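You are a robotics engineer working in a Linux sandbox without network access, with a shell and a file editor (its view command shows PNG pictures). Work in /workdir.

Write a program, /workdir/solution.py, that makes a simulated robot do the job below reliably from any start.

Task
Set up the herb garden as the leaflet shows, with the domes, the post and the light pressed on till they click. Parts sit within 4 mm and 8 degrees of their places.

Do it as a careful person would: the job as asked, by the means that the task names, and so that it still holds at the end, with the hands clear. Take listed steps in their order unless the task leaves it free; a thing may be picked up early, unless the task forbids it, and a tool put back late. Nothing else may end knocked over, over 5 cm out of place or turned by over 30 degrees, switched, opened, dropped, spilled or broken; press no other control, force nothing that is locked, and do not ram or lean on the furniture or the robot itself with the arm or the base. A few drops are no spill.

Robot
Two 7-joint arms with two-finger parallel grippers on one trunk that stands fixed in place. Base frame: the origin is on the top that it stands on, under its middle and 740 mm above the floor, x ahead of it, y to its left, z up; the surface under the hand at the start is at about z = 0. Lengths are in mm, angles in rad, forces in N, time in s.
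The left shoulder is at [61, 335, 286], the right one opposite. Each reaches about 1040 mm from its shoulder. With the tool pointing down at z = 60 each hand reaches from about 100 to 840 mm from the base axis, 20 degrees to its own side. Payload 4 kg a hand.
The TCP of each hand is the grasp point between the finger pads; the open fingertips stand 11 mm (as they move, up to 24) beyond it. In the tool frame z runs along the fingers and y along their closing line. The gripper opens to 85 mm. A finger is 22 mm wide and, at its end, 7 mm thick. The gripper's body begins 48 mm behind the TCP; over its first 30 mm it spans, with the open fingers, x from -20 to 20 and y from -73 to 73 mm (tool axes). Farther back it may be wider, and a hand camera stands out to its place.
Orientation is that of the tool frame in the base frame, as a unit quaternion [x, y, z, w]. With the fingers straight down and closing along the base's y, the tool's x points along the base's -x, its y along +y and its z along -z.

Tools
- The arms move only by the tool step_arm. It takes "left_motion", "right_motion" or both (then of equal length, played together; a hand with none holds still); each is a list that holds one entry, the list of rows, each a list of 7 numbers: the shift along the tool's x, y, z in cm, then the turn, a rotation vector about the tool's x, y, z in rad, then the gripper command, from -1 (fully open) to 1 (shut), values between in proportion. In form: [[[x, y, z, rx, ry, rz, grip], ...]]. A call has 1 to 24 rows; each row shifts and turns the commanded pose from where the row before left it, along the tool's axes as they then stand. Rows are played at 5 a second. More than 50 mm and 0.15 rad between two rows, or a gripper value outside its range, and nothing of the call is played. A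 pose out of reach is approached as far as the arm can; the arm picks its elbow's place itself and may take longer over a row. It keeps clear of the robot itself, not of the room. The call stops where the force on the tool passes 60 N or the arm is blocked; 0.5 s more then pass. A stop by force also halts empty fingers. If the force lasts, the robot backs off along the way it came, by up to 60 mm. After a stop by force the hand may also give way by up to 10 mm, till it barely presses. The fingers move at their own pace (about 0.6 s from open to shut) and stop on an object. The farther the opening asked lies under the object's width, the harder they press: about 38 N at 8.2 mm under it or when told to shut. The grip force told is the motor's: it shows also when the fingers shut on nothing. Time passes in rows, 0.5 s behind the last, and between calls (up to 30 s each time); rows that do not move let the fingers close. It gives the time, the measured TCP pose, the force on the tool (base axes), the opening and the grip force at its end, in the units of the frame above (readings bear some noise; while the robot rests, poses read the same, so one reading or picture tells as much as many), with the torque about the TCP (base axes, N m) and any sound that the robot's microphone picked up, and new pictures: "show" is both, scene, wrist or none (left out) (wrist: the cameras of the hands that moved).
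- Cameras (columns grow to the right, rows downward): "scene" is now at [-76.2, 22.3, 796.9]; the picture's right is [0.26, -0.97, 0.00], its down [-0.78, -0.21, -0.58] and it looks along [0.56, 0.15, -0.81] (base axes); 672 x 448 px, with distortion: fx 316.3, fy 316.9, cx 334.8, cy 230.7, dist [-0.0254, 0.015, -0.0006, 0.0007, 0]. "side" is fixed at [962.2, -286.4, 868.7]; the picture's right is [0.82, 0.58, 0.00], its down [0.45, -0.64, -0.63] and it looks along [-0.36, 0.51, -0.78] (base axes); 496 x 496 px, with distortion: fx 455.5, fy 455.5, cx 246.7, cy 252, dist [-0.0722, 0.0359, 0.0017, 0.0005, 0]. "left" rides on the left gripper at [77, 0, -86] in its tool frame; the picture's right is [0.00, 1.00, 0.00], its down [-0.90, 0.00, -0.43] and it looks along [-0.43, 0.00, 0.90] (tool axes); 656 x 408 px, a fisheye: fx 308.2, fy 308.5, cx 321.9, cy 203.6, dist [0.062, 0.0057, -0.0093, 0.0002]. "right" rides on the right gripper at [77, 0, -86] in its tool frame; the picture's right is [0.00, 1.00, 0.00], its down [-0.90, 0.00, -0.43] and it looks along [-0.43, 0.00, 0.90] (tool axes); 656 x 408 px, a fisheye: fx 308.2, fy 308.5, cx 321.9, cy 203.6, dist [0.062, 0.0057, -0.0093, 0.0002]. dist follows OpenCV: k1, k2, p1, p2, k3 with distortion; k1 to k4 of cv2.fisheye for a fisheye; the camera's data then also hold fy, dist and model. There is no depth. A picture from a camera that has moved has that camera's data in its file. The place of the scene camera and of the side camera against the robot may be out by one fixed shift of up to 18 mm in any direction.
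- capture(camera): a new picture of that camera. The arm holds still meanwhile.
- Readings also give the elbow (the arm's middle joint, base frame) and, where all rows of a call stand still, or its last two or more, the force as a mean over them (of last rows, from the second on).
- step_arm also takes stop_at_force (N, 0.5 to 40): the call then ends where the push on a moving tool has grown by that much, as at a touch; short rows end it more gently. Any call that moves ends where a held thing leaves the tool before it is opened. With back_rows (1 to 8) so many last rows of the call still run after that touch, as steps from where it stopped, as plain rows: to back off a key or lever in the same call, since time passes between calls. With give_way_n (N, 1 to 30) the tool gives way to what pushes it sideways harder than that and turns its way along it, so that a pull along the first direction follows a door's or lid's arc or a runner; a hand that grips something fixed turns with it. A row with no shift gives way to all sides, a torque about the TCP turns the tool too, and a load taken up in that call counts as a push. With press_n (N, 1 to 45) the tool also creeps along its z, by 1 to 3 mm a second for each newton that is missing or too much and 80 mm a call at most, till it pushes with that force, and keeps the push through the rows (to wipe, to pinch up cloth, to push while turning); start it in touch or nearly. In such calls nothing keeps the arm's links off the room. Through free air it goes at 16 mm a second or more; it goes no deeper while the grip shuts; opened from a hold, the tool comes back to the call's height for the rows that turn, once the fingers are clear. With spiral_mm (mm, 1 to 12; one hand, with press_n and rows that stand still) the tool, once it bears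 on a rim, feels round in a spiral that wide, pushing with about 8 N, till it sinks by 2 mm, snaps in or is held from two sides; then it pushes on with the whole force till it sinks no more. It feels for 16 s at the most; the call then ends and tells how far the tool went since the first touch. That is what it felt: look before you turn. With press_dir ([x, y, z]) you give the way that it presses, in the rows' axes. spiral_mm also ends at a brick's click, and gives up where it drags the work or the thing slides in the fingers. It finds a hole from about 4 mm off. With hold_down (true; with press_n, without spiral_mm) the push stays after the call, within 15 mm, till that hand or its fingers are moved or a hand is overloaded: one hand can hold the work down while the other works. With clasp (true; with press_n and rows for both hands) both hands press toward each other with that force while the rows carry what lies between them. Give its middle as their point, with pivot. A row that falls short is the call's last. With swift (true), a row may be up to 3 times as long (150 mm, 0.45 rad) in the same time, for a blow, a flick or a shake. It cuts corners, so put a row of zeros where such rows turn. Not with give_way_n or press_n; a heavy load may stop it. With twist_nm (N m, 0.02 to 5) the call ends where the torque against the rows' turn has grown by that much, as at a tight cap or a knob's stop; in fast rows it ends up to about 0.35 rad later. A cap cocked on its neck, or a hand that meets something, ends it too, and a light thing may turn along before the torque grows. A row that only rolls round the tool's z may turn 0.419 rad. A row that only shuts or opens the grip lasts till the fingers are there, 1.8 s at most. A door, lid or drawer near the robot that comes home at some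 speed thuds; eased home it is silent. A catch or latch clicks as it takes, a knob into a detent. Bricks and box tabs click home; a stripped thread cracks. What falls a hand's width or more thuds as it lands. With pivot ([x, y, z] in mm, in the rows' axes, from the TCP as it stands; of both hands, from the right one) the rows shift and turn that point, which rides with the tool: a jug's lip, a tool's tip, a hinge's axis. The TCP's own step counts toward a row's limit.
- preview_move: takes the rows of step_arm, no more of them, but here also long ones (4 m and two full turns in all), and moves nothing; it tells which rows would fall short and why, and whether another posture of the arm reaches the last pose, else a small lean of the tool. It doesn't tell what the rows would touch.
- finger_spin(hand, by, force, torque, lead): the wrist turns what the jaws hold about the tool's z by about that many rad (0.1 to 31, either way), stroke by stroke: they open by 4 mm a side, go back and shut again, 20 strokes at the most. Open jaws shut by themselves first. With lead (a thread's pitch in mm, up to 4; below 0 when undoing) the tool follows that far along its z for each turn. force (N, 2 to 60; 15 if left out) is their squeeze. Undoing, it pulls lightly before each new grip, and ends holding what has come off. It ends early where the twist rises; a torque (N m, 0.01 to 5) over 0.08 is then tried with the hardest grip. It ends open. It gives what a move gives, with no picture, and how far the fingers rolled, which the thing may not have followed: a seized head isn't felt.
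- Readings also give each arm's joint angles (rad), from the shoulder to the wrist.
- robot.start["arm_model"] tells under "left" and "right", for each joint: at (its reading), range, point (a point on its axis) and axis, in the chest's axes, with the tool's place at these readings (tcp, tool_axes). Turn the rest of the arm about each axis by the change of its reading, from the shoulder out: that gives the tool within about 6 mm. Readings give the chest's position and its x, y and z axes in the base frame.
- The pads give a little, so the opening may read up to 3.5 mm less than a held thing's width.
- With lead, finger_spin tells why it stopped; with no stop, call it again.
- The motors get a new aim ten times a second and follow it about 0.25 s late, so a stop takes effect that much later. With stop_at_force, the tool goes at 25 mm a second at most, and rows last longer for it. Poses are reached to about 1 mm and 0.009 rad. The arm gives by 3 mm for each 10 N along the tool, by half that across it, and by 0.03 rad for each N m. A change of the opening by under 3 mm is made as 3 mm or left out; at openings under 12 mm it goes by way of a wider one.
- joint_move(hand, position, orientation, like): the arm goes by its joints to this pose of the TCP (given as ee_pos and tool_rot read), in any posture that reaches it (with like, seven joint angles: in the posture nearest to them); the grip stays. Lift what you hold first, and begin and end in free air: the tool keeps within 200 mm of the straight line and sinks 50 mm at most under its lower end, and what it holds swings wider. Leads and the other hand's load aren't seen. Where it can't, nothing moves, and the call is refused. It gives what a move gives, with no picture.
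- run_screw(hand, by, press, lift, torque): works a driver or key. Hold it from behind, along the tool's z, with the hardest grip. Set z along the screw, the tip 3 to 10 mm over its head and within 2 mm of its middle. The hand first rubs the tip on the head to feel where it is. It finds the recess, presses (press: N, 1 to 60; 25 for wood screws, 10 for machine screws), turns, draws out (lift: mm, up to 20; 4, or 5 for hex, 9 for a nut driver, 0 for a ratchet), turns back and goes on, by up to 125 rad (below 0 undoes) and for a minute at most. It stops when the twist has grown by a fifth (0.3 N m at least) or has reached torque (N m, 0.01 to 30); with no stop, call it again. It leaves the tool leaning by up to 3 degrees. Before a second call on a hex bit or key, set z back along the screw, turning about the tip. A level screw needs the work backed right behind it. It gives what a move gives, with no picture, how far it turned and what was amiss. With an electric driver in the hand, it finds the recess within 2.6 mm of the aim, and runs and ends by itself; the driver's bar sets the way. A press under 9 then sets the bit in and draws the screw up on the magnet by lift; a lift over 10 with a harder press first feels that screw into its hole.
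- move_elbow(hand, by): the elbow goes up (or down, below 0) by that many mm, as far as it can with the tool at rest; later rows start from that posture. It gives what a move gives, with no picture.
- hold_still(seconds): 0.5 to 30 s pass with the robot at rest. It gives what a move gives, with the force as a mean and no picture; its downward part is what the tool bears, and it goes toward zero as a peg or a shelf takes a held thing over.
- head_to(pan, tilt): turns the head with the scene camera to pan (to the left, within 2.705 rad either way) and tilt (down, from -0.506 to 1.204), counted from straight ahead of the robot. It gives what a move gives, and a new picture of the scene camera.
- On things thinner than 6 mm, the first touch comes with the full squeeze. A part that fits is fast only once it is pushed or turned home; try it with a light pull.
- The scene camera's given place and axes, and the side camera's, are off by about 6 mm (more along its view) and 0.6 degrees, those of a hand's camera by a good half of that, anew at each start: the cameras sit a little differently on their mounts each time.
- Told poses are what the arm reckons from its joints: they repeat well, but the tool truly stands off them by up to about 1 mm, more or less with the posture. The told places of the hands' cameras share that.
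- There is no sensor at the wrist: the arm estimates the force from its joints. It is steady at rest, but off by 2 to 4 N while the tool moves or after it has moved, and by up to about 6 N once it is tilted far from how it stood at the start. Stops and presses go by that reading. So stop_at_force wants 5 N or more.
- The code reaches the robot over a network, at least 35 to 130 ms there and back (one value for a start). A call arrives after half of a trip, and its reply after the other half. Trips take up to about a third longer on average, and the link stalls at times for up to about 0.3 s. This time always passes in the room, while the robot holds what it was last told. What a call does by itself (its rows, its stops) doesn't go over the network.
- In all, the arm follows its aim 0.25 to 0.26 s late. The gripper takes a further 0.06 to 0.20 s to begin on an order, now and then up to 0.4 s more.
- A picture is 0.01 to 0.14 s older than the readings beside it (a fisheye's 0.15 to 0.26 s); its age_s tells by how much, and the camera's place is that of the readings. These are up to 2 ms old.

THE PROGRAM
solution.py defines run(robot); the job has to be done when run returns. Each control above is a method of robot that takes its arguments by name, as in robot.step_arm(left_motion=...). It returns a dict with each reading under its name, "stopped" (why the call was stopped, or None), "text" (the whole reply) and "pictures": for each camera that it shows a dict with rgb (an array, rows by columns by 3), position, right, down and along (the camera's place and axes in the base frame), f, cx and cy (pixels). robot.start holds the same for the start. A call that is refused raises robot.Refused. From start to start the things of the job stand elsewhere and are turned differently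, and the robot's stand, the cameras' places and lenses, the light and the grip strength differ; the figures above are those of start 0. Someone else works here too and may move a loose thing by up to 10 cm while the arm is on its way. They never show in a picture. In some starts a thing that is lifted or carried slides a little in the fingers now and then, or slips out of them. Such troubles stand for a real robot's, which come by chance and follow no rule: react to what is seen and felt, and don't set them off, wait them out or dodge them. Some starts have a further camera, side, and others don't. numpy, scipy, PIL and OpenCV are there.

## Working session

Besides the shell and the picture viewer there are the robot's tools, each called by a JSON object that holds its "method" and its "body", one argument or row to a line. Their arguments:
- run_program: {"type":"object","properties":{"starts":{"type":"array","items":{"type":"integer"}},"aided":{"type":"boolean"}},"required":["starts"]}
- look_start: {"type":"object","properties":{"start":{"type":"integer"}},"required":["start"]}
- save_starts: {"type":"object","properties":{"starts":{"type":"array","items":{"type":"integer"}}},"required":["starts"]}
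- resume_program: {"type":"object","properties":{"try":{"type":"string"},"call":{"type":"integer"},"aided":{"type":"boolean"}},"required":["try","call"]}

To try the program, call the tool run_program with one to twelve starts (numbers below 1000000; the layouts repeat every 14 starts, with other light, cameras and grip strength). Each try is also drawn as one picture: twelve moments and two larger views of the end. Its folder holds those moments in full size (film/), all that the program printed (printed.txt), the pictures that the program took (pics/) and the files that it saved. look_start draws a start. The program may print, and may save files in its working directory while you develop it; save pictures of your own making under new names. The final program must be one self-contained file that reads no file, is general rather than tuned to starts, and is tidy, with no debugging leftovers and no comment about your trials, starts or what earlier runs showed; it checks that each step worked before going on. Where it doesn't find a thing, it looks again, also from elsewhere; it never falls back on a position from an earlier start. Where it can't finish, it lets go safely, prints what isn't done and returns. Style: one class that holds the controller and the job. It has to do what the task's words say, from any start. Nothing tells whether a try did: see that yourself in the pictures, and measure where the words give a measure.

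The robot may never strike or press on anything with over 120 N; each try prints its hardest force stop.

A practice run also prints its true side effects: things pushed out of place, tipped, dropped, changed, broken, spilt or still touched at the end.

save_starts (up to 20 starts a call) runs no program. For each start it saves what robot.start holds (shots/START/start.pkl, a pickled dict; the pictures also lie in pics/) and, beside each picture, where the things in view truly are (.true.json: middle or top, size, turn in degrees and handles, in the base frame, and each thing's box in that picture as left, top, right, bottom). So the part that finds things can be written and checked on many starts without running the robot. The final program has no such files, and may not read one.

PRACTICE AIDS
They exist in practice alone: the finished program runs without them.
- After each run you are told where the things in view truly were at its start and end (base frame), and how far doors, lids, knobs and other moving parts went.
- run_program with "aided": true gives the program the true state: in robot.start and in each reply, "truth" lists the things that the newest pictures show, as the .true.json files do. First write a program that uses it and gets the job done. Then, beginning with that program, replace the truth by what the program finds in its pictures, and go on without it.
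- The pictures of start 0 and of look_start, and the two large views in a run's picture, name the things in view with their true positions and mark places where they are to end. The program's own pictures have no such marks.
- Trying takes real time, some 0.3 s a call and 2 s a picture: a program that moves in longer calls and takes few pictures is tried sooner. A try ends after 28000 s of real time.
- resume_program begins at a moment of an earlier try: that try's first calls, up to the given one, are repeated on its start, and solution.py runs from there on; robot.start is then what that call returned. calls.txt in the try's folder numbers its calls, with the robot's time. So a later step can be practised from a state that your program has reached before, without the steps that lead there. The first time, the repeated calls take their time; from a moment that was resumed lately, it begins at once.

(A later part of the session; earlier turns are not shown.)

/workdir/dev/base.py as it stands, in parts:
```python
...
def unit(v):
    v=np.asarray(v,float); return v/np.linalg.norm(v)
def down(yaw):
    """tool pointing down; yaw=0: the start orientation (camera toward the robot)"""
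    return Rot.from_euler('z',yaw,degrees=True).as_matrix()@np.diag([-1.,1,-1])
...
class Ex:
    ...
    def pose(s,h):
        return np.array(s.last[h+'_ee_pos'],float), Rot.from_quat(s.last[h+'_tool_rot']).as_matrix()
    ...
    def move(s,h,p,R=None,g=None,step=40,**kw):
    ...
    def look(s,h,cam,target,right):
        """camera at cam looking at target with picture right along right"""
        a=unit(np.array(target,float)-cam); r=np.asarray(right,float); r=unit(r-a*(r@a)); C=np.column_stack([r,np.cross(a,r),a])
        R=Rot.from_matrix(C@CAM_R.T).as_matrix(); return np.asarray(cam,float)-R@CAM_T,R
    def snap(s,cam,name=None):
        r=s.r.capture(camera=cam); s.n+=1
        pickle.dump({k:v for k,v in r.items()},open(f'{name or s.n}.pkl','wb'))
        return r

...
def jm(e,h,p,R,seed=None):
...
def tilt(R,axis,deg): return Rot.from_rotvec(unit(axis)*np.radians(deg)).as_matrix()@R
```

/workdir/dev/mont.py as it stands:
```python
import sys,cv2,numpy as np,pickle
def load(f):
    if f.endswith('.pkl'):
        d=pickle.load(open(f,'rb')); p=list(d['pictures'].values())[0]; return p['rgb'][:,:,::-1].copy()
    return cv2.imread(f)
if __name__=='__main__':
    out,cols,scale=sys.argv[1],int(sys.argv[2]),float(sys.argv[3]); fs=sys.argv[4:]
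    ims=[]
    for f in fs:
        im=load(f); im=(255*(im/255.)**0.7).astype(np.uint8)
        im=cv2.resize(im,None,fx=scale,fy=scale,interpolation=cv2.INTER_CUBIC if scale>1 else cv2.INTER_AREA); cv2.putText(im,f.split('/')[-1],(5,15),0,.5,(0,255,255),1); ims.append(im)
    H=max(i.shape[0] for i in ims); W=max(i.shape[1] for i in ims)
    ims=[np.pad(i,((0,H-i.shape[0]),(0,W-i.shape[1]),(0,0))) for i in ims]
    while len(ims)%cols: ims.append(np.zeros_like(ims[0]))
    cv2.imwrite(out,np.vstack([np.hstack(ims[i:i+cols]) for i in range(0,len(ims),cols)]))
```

View /workdir/v/a.png

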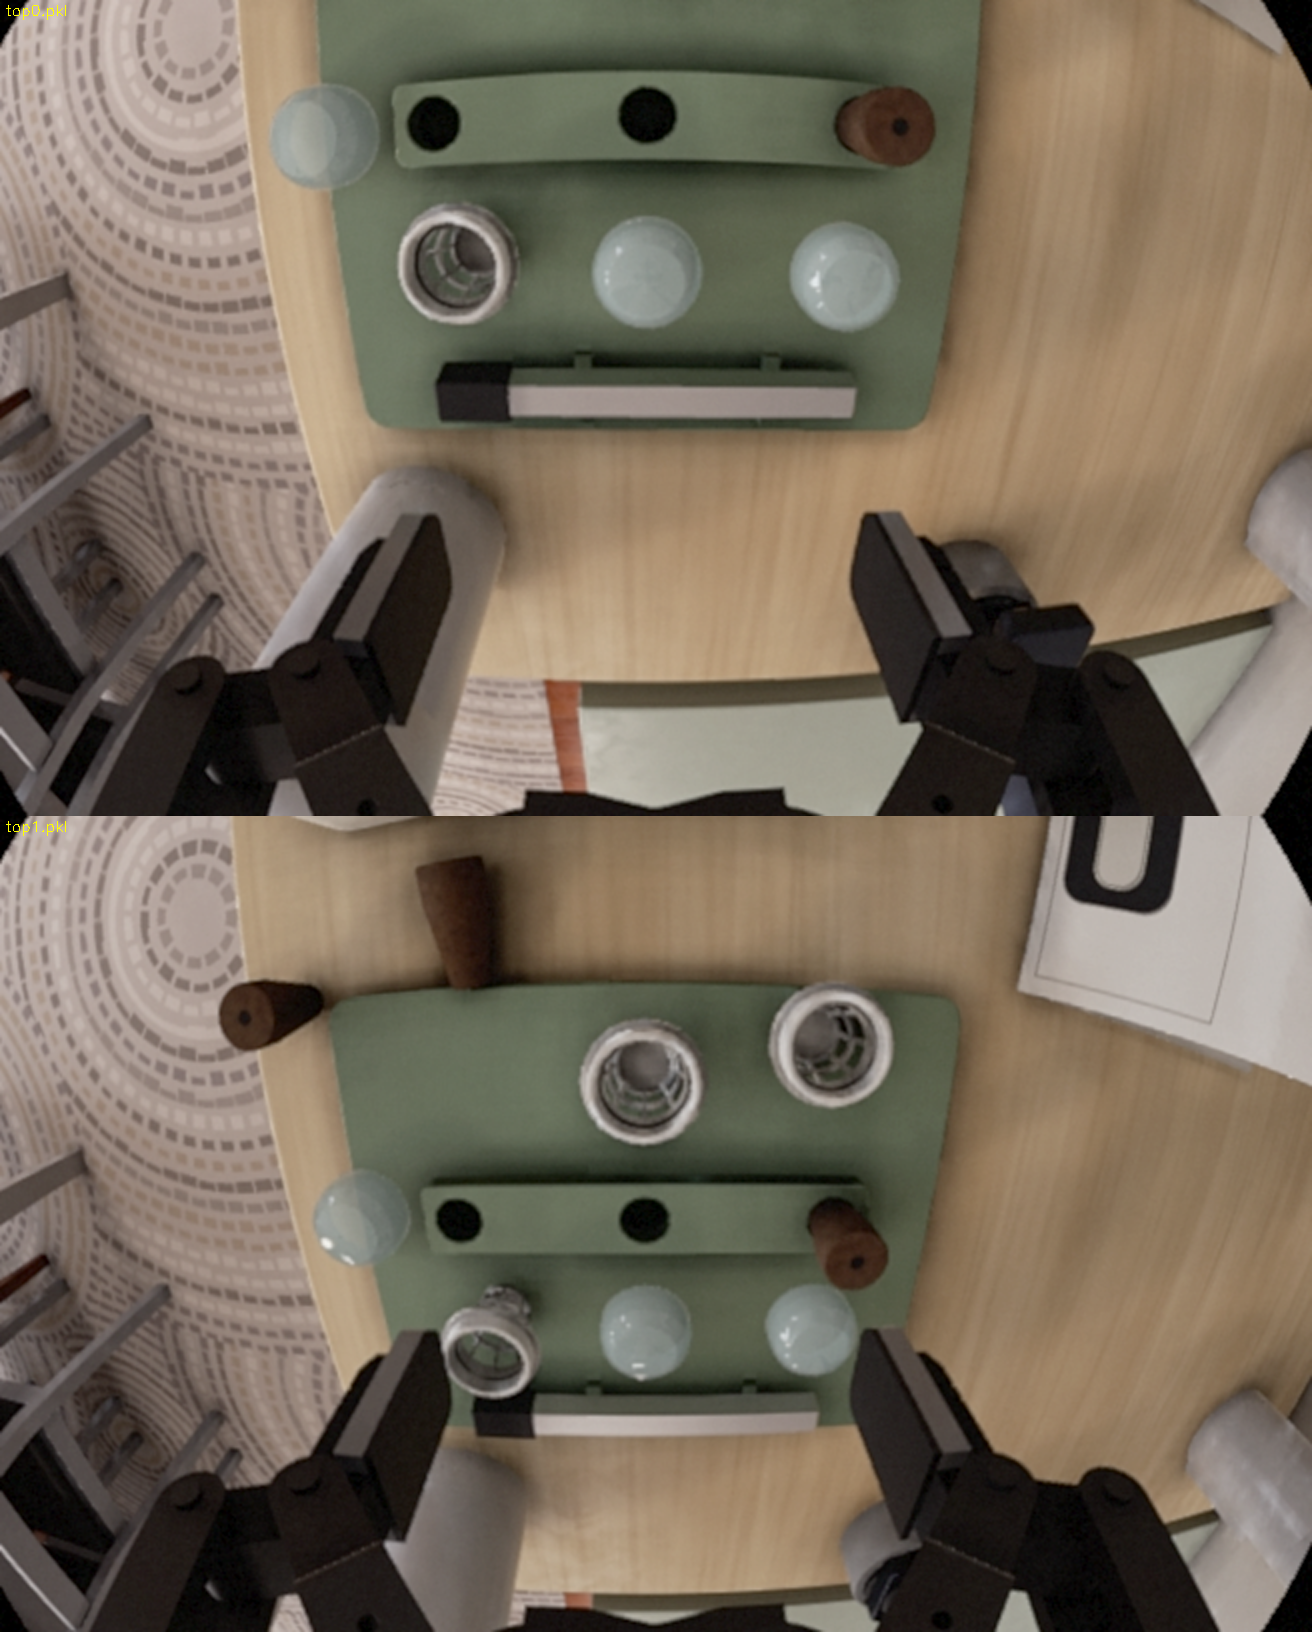

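View /workdir/v/b.png

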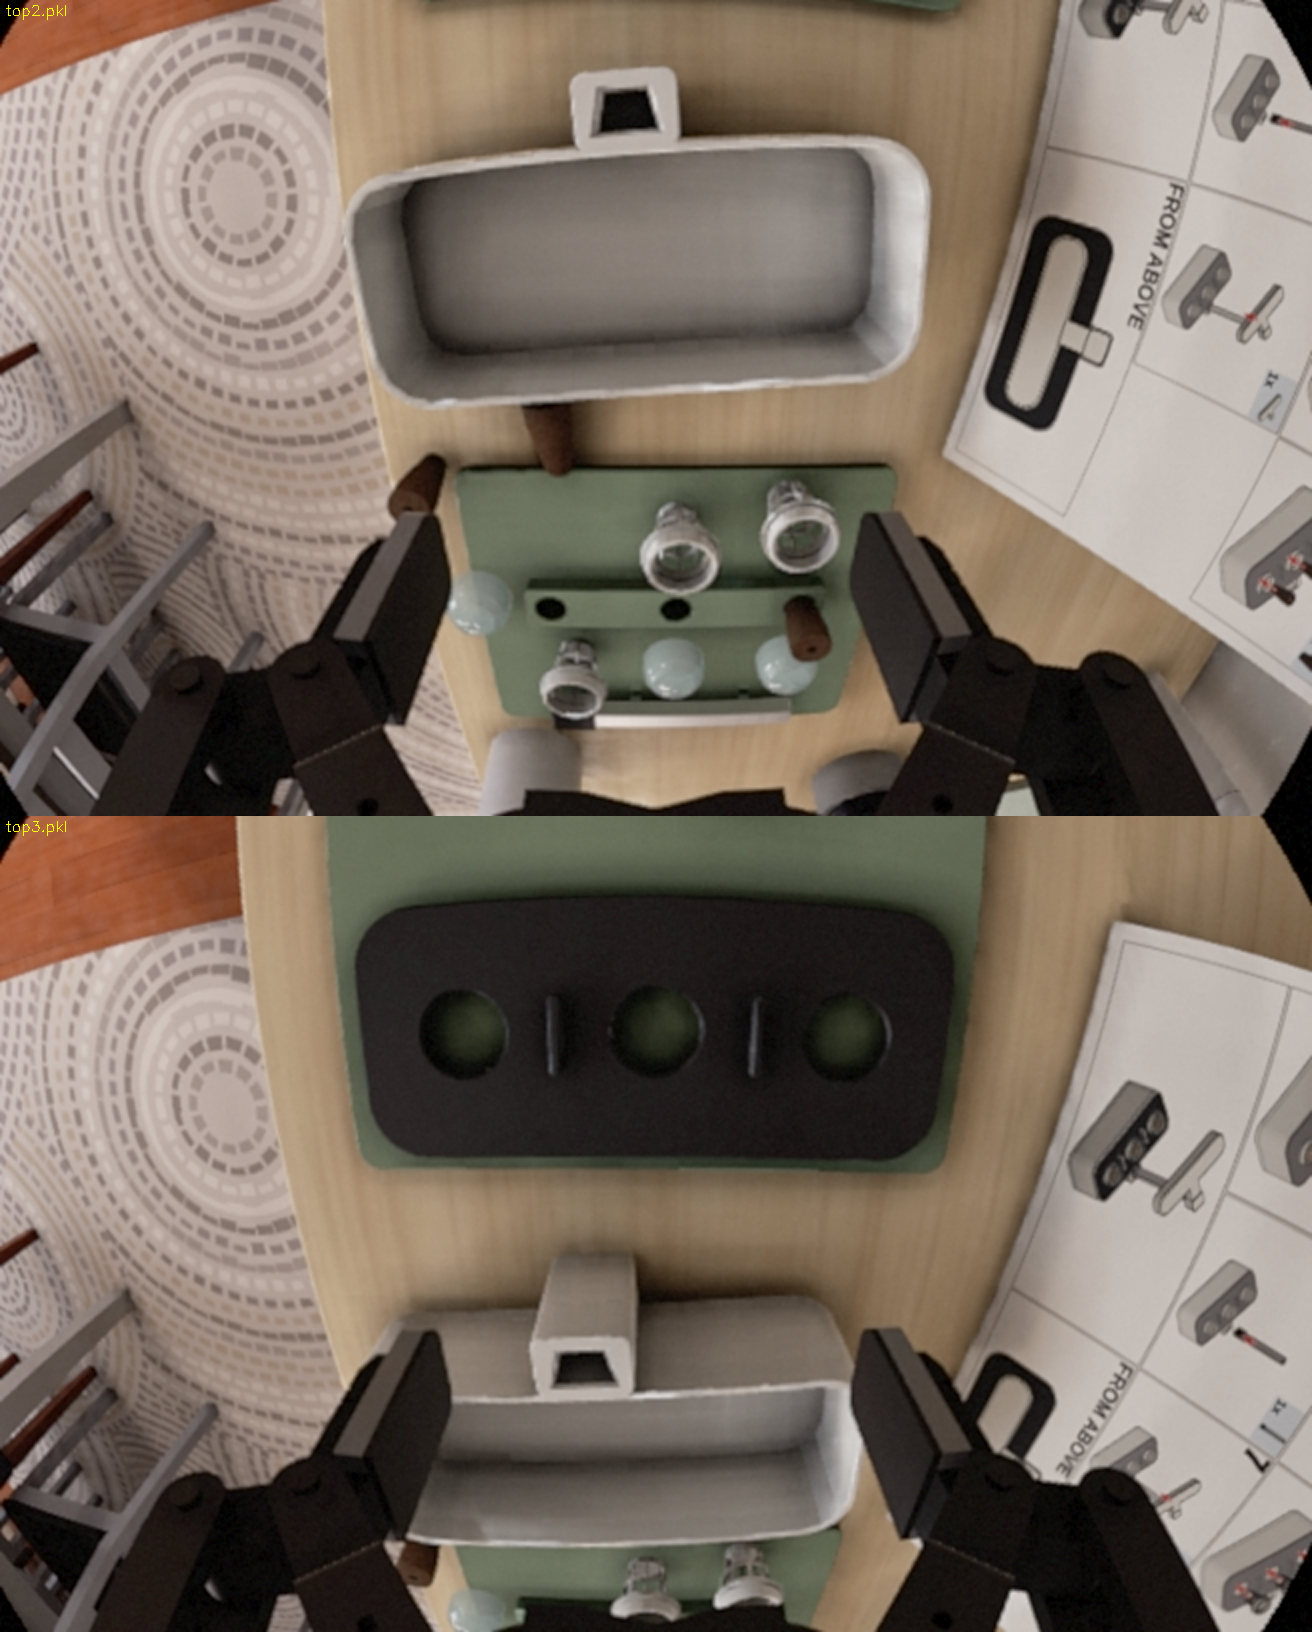

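View /workdir/v/c.png

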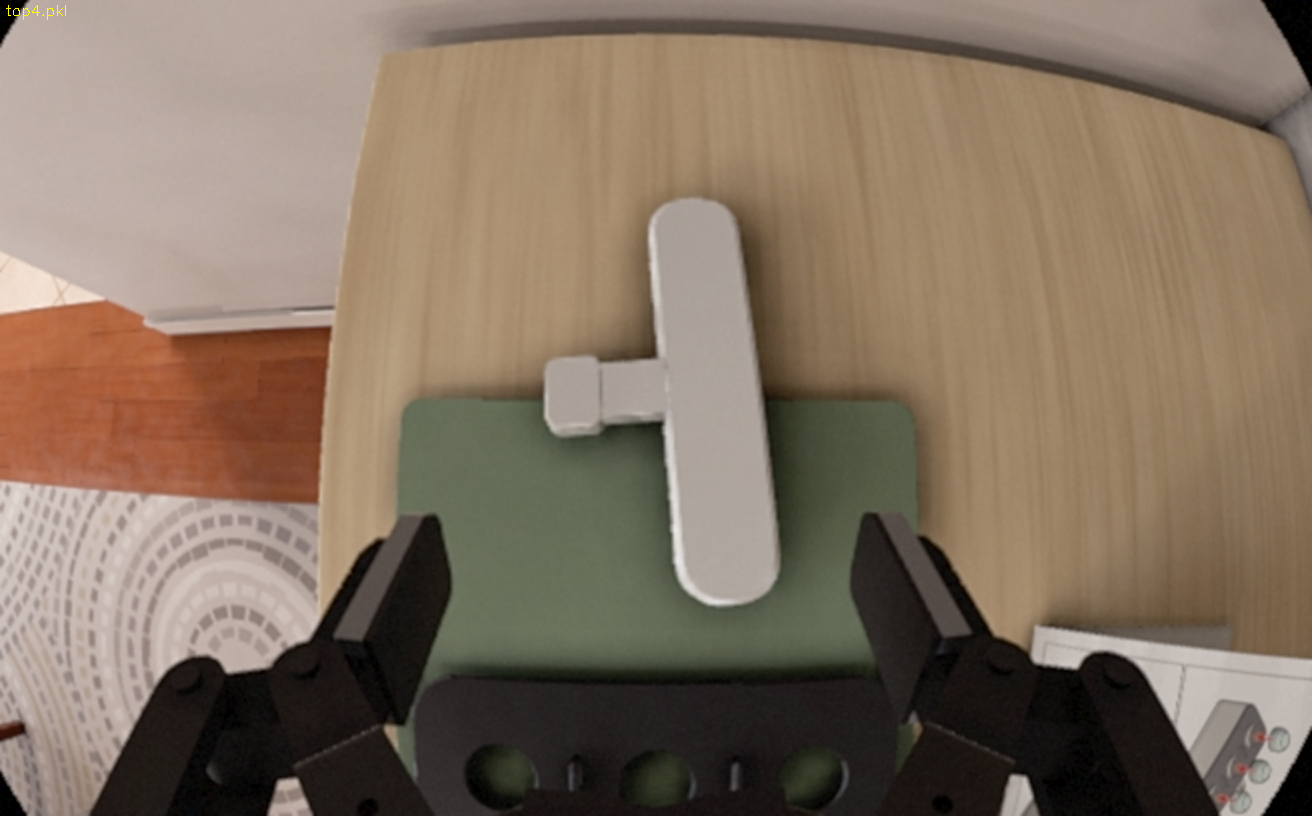

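```bash
cd /workdir; cat >> dev/base.py <<'EOF'
def tip(w): return 11+np.sqrt(57.15**2-(w/2-4.93)**2)-43.05
def G(w): return float(np.clip(1-2*w/85,-1,1))
def truth(e,name):
    return [t for t in e.r.start['truth'] if t['name']==name]
EOF
cat > dev/e2.py <<'EOF'
def run(robot):
    e=Ex(robot)
    print(robot.start['truth'][:2])
    e.move('right',[300,-200,400])
    # close views
    V=[([560,225,170],180,0),([590,228,110],180,0),([560,225,170],90,0),([560,225,170],270,0),([600,300,150],270,-20),
       ([743,197,120],180,0),([743,197,120],90,0),([743,237,90],270,0),([743,197,100],180,-35),
       ([330,200,110],180,0),([300,200,90],180,-50),([160,220,90],180,0),([160,300,70],270,0),([160,120,70],90,0),([250,200,100],180,0)]
    for i,(p,yaw,t) in enumerate(V):
        R=down(yaw); R=tilt(R,R[:,1],-t) if t else R
        p=np.array(p,float)
        cur=e.pose('left')[0]; e.move('left',[cur[0],cur[1],max(cur[2],170)])
        jm(e,'left',[p[0],p[1],max(p[2],170)],R)
        e.move('left',p,R); e.move('left',p,R)
        e.snap('left',f'c{i:02d}')
EOF
cat dev/base.py dev/e2.py > solution.py
```

```text
(no output)
```

{"method": "run_program", "body": {
  "starts": [0],
  "aided": true
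}}

```text
start 0: the program ran to its end; ended at 107 s after 76 calls; force stops 0; side effects: none; picture: runs/004_start0/film.png
truly, at the start (base frame, mm): herb garden tank middle [552.0, 225.0, 39.0], turned -87.0 degrees; grow deck middle [743.0, 197.0, 22.0], turned -91.0 degrees; grow basket middle [229.0, 276.0, 36.0], turned 82.0 degrees; peat plug middle [422.0, 279.0, 12.0], turned 127.0 degrees; grow basket middle [357.0, 200.0, 36.0], turned 180.0 degrees; peat plug middle [394.0, 364.0, 28.0], turned 73.0 degrees; grow basket middle [373.0, 127.0, 36.0], turned 44.0 degrees; peat plug middle [284.0, 111.0, 38.0], turned 180.0 degrees; grow dome middle [285.0, 346.0, 25.0], turned 97.0 degrees; grow dome middle [217.0, 201.0, 25.0], turned 180.0 degrees; grow dome middle [216.0, 111.0, 25.0], turned 180.0 degrees; lamp post middle [159.0, 201.0, 24.0], turned 0.0 degrees; grow light middle [958.0, 198.0, 21.0], turned 4.0 degrees; herb garden leaflet middle [594.0, -105.0, 133.0], turned 172.0 degrees; herb garden parts board middle [263.0, 201.0, 12.0], turned 180.0 degrees
truly, at the end (base frame, mm): herb garden tank middle [570.0, 162.0, 39.0], turned -86.0 degrees; grow deck middle [743.0, 197.0, 22.0], turned -91.0 degrees; grow basket middle [229.0, 276.0, 36.0], turned 82.0 degrees; peat plug middle [422.0, 279.0, 12.0], turned 127.0 degrees; grow basket middle [357.0, 200.0, 36.0], turned 180.0 degrees; peat plug middle [394.0, 364.0, 28.0], turned 73.0 degrees; grow basket middle [373.0, 127.0, 36.0], turned 44.0 degrees; peat plug middle [284.0, 111.0, 38.0], turned 180.0 degrees; grow dome middle [285.0, 346.0, 25.0], turned 97.0 degrees; grow dome middle [217.0, 201.0, 25.0], turned 180.0 degrees; grow dome middle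 [216.0, 111.0, 25.0], turned 180.0 degrees; lamp post middle [159.0, 201.0, 24.0], turned 0.0 degrees; grow light middle [958.0, 198.0, 21.0], turned 4.0 degrees; herb garden parts board middle [263.0, 201.0, 12.0], turned 180.0 degrees; herb garden leaflet middle [594.0, -105.0, 133.0], turned 172.0 degrees
 -0.09, -0.06] w 85.1 0.0 q [-0.485, -0.302, -0.979, 2.532, -0.346, 0.813, -0.229] stop None {}
t=91.2 left at [159.6 219.4 170.7] err [-1.  -0.2  0.7] 0.16 F [-0.2, 0.5, -0.3] T [-0.24, -0.04, -0.34] w 85.1 0.1 q [-0.442, -0.347, -0.897, 2.505, -0.349, 0.89, -0.201] stop None {}
ik [-0.42 -0.39 -0.42  2.48 -0.2   0.92 -1.42] 71.05
refused it found no way there; nothing moved
t=91.2 left at [159.6 219.4 170.7] err [ -0.4 -80.6   0.7] 90.11 F [-0.2, 0.5, -0.3] T [-0.24, -0.04, -0.34] w 85.1 0.1 q [-0.442, -0.347, -0.897, 2.505, -0.349, 0.89, -0.201] stop None {}
t=92.4 left at [161.1 226.2 161.8] err [  1.1 -73.8  91.8] 81.4 F [-0.1, -0.7, 0.4] T [0.19, -0.04, -0.1] w 85.1 0.0 q [-0.749, -0.478, -0.991, 2.531, -0.487, 0.949, -0.037] stop None {}
t=93.2 left at [161.6 226.3 161.9] err [  1.6 -73.7  91.9] 80.24 F [-0.1, 0.2, 1.2] T [-0.04, -0.18, -0.09] w 85.1 0.0 q [-0.756, -0.478, -0.991, 2.531, -0.489, 0.951, -0.049] stop None {}
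t=94.0 left at [161.4 226.6 169.3] err [-0.2  0.3 -0.7] 0.11 F [-0.2, -1.5, -0.9] T [0.18, -0.12, -0.13] w 85.1 0.1 q [-0.726, -0.497, -0.944, 2.513, -0.475, 0.993, -0.052] stop None {}
ik [ 0.62  0.06 -0.52  2.33  0.04  0.77  0.4 ] 0.0
t=98.2 left at [160.1 120.3 169.5] err [ 0.1  0.3 -0.5] 0.3 F [-0.2, 1.2, 0.2] T [-0.13, -0.04, -0.08] w 85.1 0.0 q [0.606, 0.061, -0.534, 2.325, 0.045, 0.768, 0.396] stop None {}
t=99.3 left at [159.8 119.3  70.4] err [-0.2 -0.7  0.4] 0.28 F [-0.6, 0.7, 1.4] T [-0.2, -0.06, 0.03] w 85.1 0.1 q [0.84, 0.377, -0.347, 2.498, 0.405, 0.311, 0.021] stop None {}
t=100.1 left at [159.9 119.4  70.8] err [-0.1 -0.6  0.8] 0.36 F [-0.1, 0.6, 1.0] T [-0.14, 0.07, -0.05] w 85.1 0.0 q [0.845, 0.374, -0.344, 2.499, 0.408, 0.307, 0.017] stop None {}
t=101.3 left at [160.2 119.3 169.7] err [ 0.3 -0.1 -0.3] 0.47 F [-0.4, -0.8, 0.0] T [0.15, -0.08, -0.19] w 85.1 0.2 q [0.553, 0.059, -0.595, 2.328, 0.056, 0.759, 0.386] stop None {}
ik [ 0.28  0.04 -0.32  2.34  0.02  0.76 -0.62] 0.0
t=105.0 left at [250.2 200.1 169.8] err [ 0.2  0.1 -0.2] 0.2 F [-0.6, -1.3, -0.1] T [0.02, -0.27, -0.14] w 85.1 0.1 q [0.323, 0.038, -0.274, 2.34, 0.012, 0.763, -0.609] stop None {}
t=106.0 left at [250.4 199.7  99.6] err [ 0.4 -0.3 -0.4] 0.26 F [-0.5, -1.4, 1.4] T [0.39, -0.04, 0.01] w 85.1 0.1 q [0.393, 0.251, -0.241, 2.464, 0.147, 0.438, -0.763] stop None {}
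t=106.7 left at [249.4 200.4 101. ] err [-0.6  0.4  1. ] 0.28 F [-0.2, 0.3, 0.8] T [-0.13, -0.16, -0.06] w 85.1 0.0 q [0.394, 0.244, -0.243, 2.468, 0.145, 0.438, -0.763] stop None {}
```

```bash
cd /workdir; R=runs/004_start0; python3 dev/mont.py v/a.png 3 1 $R/c*.pkl
```

```text
(no output)
```

View /workdir/v/a.png

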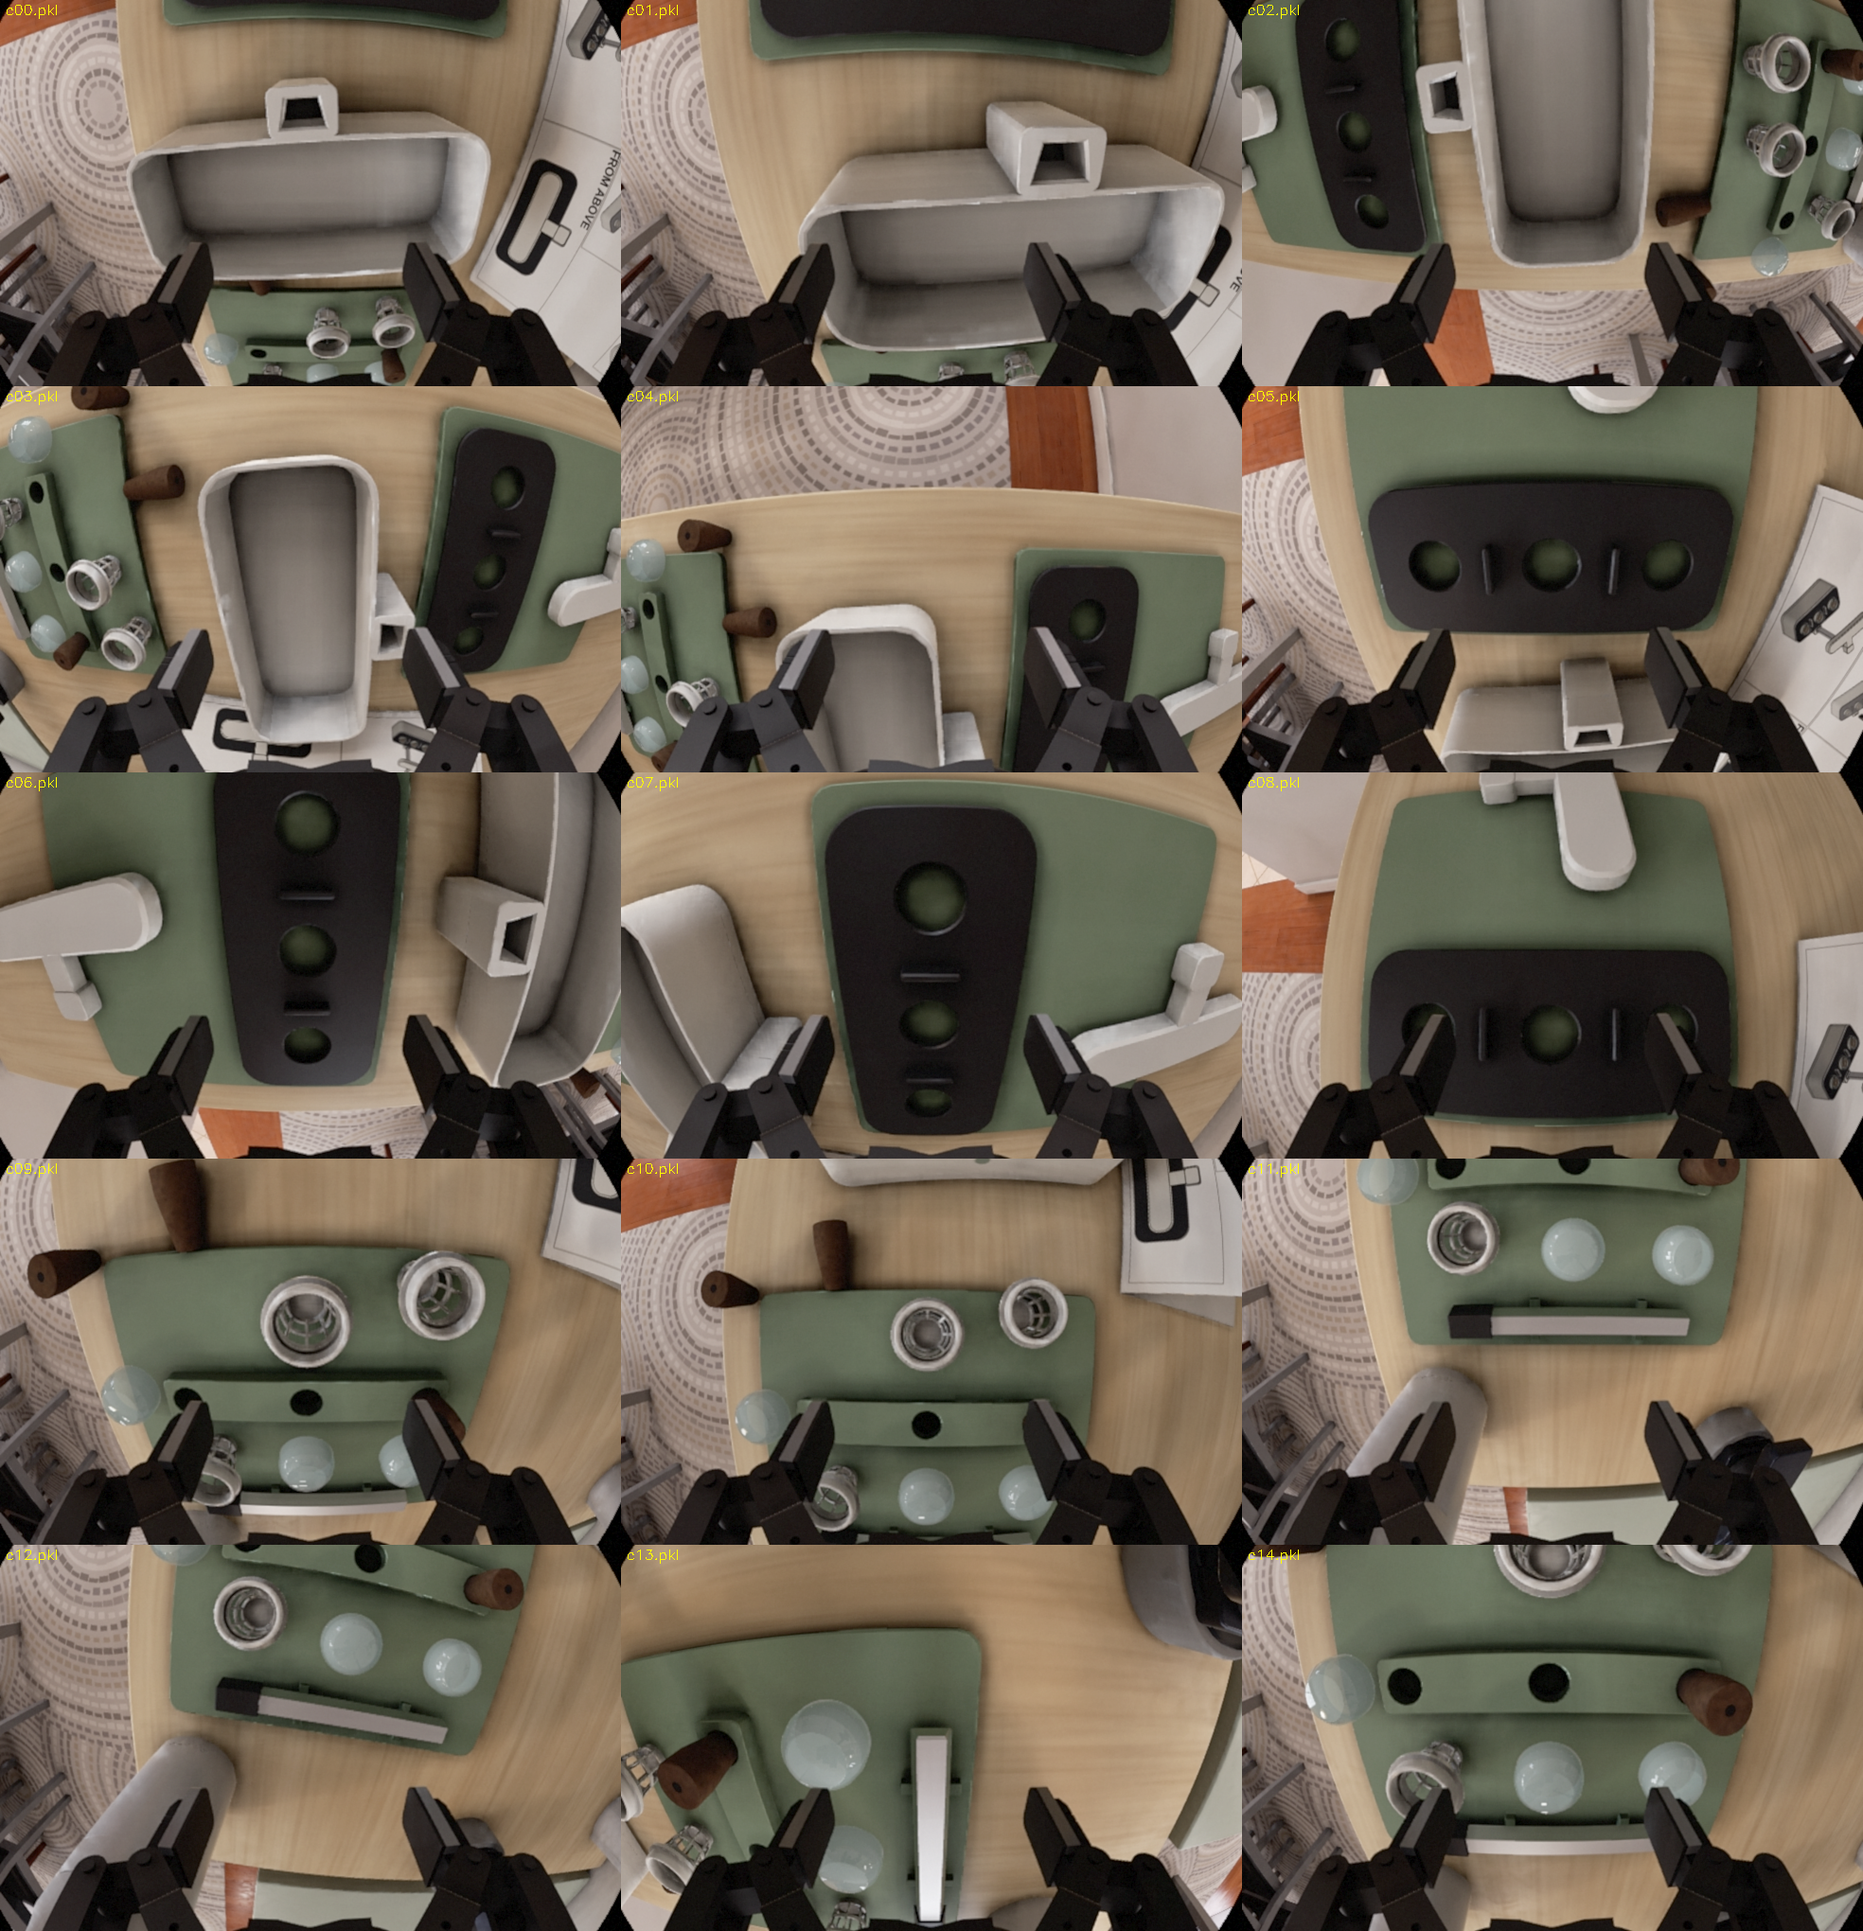

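```bash
cd /workdir; cat > dev/e3.py <<'EOF'
def pick(e,p,R,w0,w1,up=90):
    p=np.array(p,float)
    jm(e,'left',[p[0],p[1],200],R)
    e.move('left',p+[0,0,50],R,G(w0)); e.move('left',p,R,step=20); e.move('left',p,R)
    e.move('left',p,R,G(w1)); e.move('left',p,R)
    e.move('left',p+[0,0,up+60],R,step=25)
def put(e,p,R,w0):
    p=np.array(p,float)
    jm(e,'left',[p[0],p[1],200],R)
    e.move('left',p+[0,0,20],R); e.move('left',p+[0,0,.5],R,step=8); e.move('left',p+[0,0,.5],R,G(w0));e.move('left',p+[0,0,.5],R)
    e.move('left',p+[0,0,150],R)
def show(e,name,poses):
    for i,(p,R) in enumerate(poses):
        jm(e,'left',p,R); e.move('left',p,R)
        r=e.snap('right',f'{name}{i}'); pickle.dump(e.last,open(f'{name}{i}_L.pk','wb'))
    e.snap('left',f'{name}_own')
def run(robot):
    e=Ex(robot)
    S=np.array([400,220,330.])
    p,R=e.look('right',np.array([372,80,330.]),S,[-1,0.2,0])
    print(p,R)
    e.move('right',[330,-50,400])
    jm(e,'right',p,R,seed=[-.8,.4,0,1.5,0,.5,0])
    v=unit([.2,.98,0]); side=np.cross(v,[0,0,1])
    show(e,'grip',[(S+[0,120,-50],down(180)),(S+[0,120,-50],down(270))])
    D=down(180)
    up=tilt(D,side,-55)
    pick(e,[357,200,10+52+tip(42)-8],D,70,0)
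    show(e,'basket',[(S+[0,0,40],D)])
    put(e,[357,200,10+52+tip(42)-8],D,70)
    pick(e,[284,111,66+tip(27)-12],D,50,0)
    show(e,'plug',[(S+[0,0,40],D)])
    put(e,[284,111,66+tip(27)-12],D,50)
    pick(e,[216,111,13+tip(48)],D,70,0)
    show(e,'dome',[(S+[0,0,10],D),(S+[0,0,20],up)])
    put(e,[216,111,13+tip(48)],D,70)
    R=down(179)
    pick(e,[743.7,197+38,21+tip(5)],R,30,0)
    show(e,'deck',[(S+[0,70,30],down(270)),(S+[0,70,90],down(270))])
    put(e,[743.7,197+38,21+tip(5)],R,30)
    R=tilt(down(184),[-0.07,1,0],-45)
    P=np.array([885,160,29.])
    pick(e,P,R,75,0)
    show(e,'light',[(S+[-50,30,50],tilt(down(184),[-0.07,1,0],-45)),(S+[-50,30,90],tilt(down(184),[-0.07,1,0],-45)),(S+[-50,30,30],tilt(tilt(down(184),[-0.07,1,0],-45),[1,0,0],-60))])
    put(e,P,R,75)
    R=tilt(down(270),[1,0,0],45)
    pick(e,[159,125,26],R,55,0)
    U=tilt(down(270),[1,0,0],-45)
    show(e,'post',[(S+[0,30,90],tilt(U,[0,0,1],-90)),(S+[0,30,90],tilt(U,[0,0,1],30)),(S+[0,140,30],tilt(R,[0,0,1],170))])
    put(e,[159,125,26],R,55)
EOF
cat dev/base.py dev/e3.py > solution.py
```

```text
(no output)
```

{"method": "run_program", "body": {
  "starts": [0]
}}

```text
start 0: the program ran to its end; ended at 194 s after 130 calls; force stops 4, the hardest at 73 N; side effects: none; picture: runs/005_start0/film.png
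truly, at the start (base frame, mm): herb garden tank middle [552.0, 225.0, 39.0], turned -87.0 degrees; grow deck middle [743.0, 197.0, 22.0], turned -91.0 degrees; grow basket middle [229.0, 276.0, 36.0], turned 82.0 degrees; peat plug middle [422.0, 279.0, 12.0], turned 127.0 degrees; grow basket middle [357.0, 200.0, 36.0], turned 180.0 degrees; peat plug middle [394.0, 364.0, 28.0], turned 73.0 degrees; grow basket middle [373.0, 127.0, 36.0], turned 44.0 degrees; peat plug middle [284.0, 111.0, 38.0], turned 180.0 degrees; grow dome middle [285.0, 346.0, 25.0], turned 97.0 degrees; grow dome middle [217.0, 201.0, 25.0], turned 180.0 degrees; grow dome middle [216.0, 111.0, 25.0], turned 180.0 degrees; lamp post middle [159.0, 201.0, 24.0], turned 0.0 degrees; grow light middle [958.0, 198.0, 21.0], turned 4.0 degrees; herb garden leaflet middle [594.0, -105.0, 133.0], turned 172.0 degrees; herb garden parts board middle [263.0, 201.0, 12.0], turned 180.0 degrees
truly, at the end (base frame, mm): herb garden tank middle [552.0, 225.0, 39.0], turned -87.0 degrees; grow deck middle [743.0, 188.0, 22.0], turned -91.0 degrees; grow basket middle [236.0, 276.0, 36.0], turned 83.0 degrees; peat plug middle [426.0, 280.0, 12.0], turned 122.0 degrees; grow basket middle [363.0, 205.0, 36.0], turned 179.0 degrees; peat plug middle [394.0, 365.0, 28.0], turned 74.0 degrees; grow basket middle [382.0, 126.0, 36.0], turned 60.0 degrees; peat plug middle [362.0, -78.0, 13.0], turned -59.0 degrees; grow dome middle [288.0, 345.0, 25.0], turned 98.0 degrees; grow dome middle [223.0, 203.0, 25.0], turned -178.0 degrees; grow dome middle [247.0, 111.0, 25.0], turned 177.0 degrees; lamp post middle [151.0, 201.0, 21.0], turned -24.0 degrees; grow light middle [958.0, 196.0, 21.0],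 turned 4.0 degrees; herb garden parts board middle [270.0, 202.0, 12.0], turned -179.0 degrees
06, -1.878, -0.949] stop stopped in row 3 (left hand): the held thing left the tool; the commanded pose is now the measured one {}
t=169.3 left at [181.4 134.7 123.8] err [-218.6 -115.3 -296.2] 108.35 F [-0.9, 0.2, 0.0] T [-0.19, 0.0, -0.19] w 0.0 29.9 q [0.511, 1.485, -1.726, 1.957, -2.288, -2.039, -0.93] stop None {}
ik [ 0.05 -0.15  0.42  1.91 -0.74  1.31 -1.54] 0.0
refused it found no way there; nothing moved
t=169.3 left at [181.4 134.7 123.8] err [-218.6 -115.3 -296.2] 90.62 F [-0.9, 0.2, 0.0] T [-0.19, 0.0, -0.19] w 0.0 29.9 q [0.511, 1.485, -1.726, 1.957, -2.288, -2.039, -0.93] stop None {}
t=170.2 left at [181.1 134.6 123.6] err [-218.9 -115.4 -296.4] 90.76 F [-0.9, 0.2, 0.0] T [-0.16, -0.02, -0.23] w 0.0 30.1 q [0.513, 1.485, -1.724, 1.955, -2.288, -2.039, -0.932] stop None {}
ik [-1.28  0.69 -1.27  1.5  -0.11  1.59  1.78] 0.0
t=183.4 left at [400.2 359.8 359.2] err [ 0.2 -0.2 -0.8] 0.18 F [-0.2, -0.7, 0.1] T [0.49, -0.23, 0.14] w 0.0 30.1 q [-1.276, 0.688, -1.269, 1.494, -0.115, 1.597, 1.778] stop None {}
t=184.2 left at [400.  359.8 360.4] err [ 0.  -0.2  0.4] 0.18 F [-0.3, 0.2, -0.1] T [0.14, -0.18, 0.01] w 0.0 30.1 q [-1.276, 0.686, -1.269, 1.492, -0.115, 1.599, 1.777] stop None {}
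ik [ 2.08  0.86  1.24  1.86 -0.24  1.58 -2.22] 0.0
refused it found no way there; nothing moved
t=184.2 left at [400.  359.8 360.4] err [241.  234.8 160.4] 169.86 F [-0.3, 0.2, -0.1] T [0.14, -0.18, 0.01] w 0.0 30.1 q [-1.276, 0.686, -1.269, 1.492, -0.115, 1.599, 1.777] stop None {}
t=189.4 left at [161.1 124.1  45.1] err [ 2.1 -0.9 -0.9] 0.35 F [0.7, -0.6, -0.6] T [0.03, 0.08, -0.16] w 0.0 29.7 q [0.649, 1.396, -1.255, 1.868, 0.887, 1.742, 2.292] stop None {}
t=190.5 left at [160.2 120.4  35.8] err [ 1.2 -4.6  9.3] 0.33 F [1.8, -7.5, 24.5] T [0.18, 0.03, -0.13] w 0.0 29.6 q [0.66, 1.41, -1.241, 1.855, 0.904, 1.733, 2.295] stop None {}
t=191.8 left at [157.8 127.9  25.5] err [-1.2  2.9 -1. ] 0.54 F [-2.9, -2.9, 24.0] T [0.15, -0.16, -0.28] w 61.2 10.5 q [0.651, 1.426, -1.23, 1.885, 0.927, 1.705, 2.288] stop None {}
t=192.6 left at [158.  127.7  25.5] err [-1.   2.7 -1. ] 0.48 F [-4.9, 3.4, 21.2] T [0.15, 0.03, -0.26] w 60.8 5.5 q [0.654, 1.429, -1.225, 1.876, 0.92, 1.712, 2.292] stop None {}
t=193.5 left at [158.7 125.8  95.1] err [ -0.3   0.8 -80.9] 0.54 F [0.0, -1.0, -1.0] T [0.17, -0.11, -0.37] w 55.1 0.1 q [0.616, 1.4, -1.44, 1.88, 0.827, 1.88, 2.189] stop stopped in row 3 (left hand): the held thing left the tool; the commanded pose is now the measured one {}
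```

```bash
cd /workdir; R=runs/005_start0; python3 dev/mont.py v/a.png 3 1 $R/{grip,basket,plug,dome,deck,light,post}?.pkl; grep -E "refused|stop [^N]" $R/printed.txt | cut -c1-250
```

```text
refused it found no way there; nothing moved
refused it found no way there; nothing moved
t=36.0 left at [372.3 212.7 267.5] err [ -27.7   -7.3 -102.5] 5.01 F [0.8, 1.5, -0.4] T [-0.07, -0.28, -0.08] w 0.0 0.0 q [0.257, 0.126, -0.024, 1.862, -0.087, 1.178, -0.253] stop stopped in row 3 (left hand): the force on the tool passed its limit a
refused it found no way there; nothing moved
t=36.0 left at [372.3 212.7 267.5] err [15.3 12.7 67.5] 5.01 F [0.8, 1.5, -0.4] T [-0.07, -0.28, -0.08] w 0.0 0.0 q [0.257, 0.126, -0.024, 1.862, -0.087, 1.178, -0.253] stop stopped in row 3 (left hand): the force on the tool passed its limit at 60 N
refused it found no way there; nothing moved
refused it found no way there; nothing moved
refused it found no way there; nothing moved
refused it found no way there; nothing moved
refused it found no way there; nothing moved
t=72.1 left at [216.3 110.7  62.3] err [ 0.3 -0.3  7.5] 0.66 F [-0.5, -0.2, 4.1] T [-0.11, -0.26, -0.16] w 0.0 1.1 q [0.742, 0.44, -0.258, 2.388, 0.309, 0.354, -1.271] stop stopped in row 4 (left hand): the force on the tool passed its limit at 60 N 
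t=74.0 left at [216.2 109.7  61.8] err [ 0.2 -1.3 26.5] 0.2 F [-0.5, 0.1, 5.1] T [-0.09, -0.32, -0.18] w 0.0 27.6 q [0.766, 0.438, -0.239, 2.396, 0.318, 0.335, -1.286] stop stopped in row 4 (left hand): the force on the tool passed its limit at 73 N 
refused it found no way there; nothing moved
t=134.8 left at [379.2 261.2 354.3] err [ 29.2  11.2 -25.7] 5.84 F [5.0, 6.5, -9.4] T [0.0, -0.23, -0.34] w 52.1 37.5 q [0.195, -0.368, -0.346, 2.229, 0.538, 0.756, -1.0] stop stopped in row 15 (right hand): the arm was blocked (hand on the other arm
t=136.4 left at [355.8 267.5 383.4] err [  5.8  17.5 -36.6] 7.05 F [3.6, 2.9, -9.4] T [0.33, -0.13, 0.01] w 52.1 37.2 q [0.218, -0.454, -0.365, 2.187, 0.515, 0.881, -0.904] stop stopped (left hand): the force on the tool passed its limit at 62 N (the
refused it found no way there; nothing moved
refused it found no way there; nothing moved
refused it found no way there; nothing moved
t=167.7 left at [158.8 122.6  92.4] err [ -0.2  -2.4 -83.6] 0.72 F [0.6, -0.4, -1.2] T [0.12, -0.02, -0.48] w 0.0 29.6 q [0.621, 1.401, -1.44, 1.876, -2.306, -1.878, -0.949] stop stopped in row 3 (left hand): the held thing left the tool; the command
refused it found no way there; nothing moved
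t=167.7 left at [158.8 122.6  92.4] err [-241.2 -127.4 -327.6] 119.61 F [0.6, -0.4, -1.2] T [0.12, -0.02, -0.48] w 0.0 29.6 q [0.621, 1.401, -1.44, 1.876, -2.306, -1.878, -0.949] stop stopped in row 3 (left hand): the held thing left the tool; the co
refused it found no way there; nothing moved
refused it found no way there; nothing moved
t=193.5 left at [158.7 125.8  95.1] err [ -0.3   0.8 -80.9] 0.54 F [0.0, -1.0, -1.0] T [0.17, -0.11, -0.37] w 55.1 0.1 q [0.616, 1.4, -1.44, 1.88, 0.827, 1.88, 2.189] stop stopped in row 3 (left hand): the held thing left the tool; the commanded pose
```

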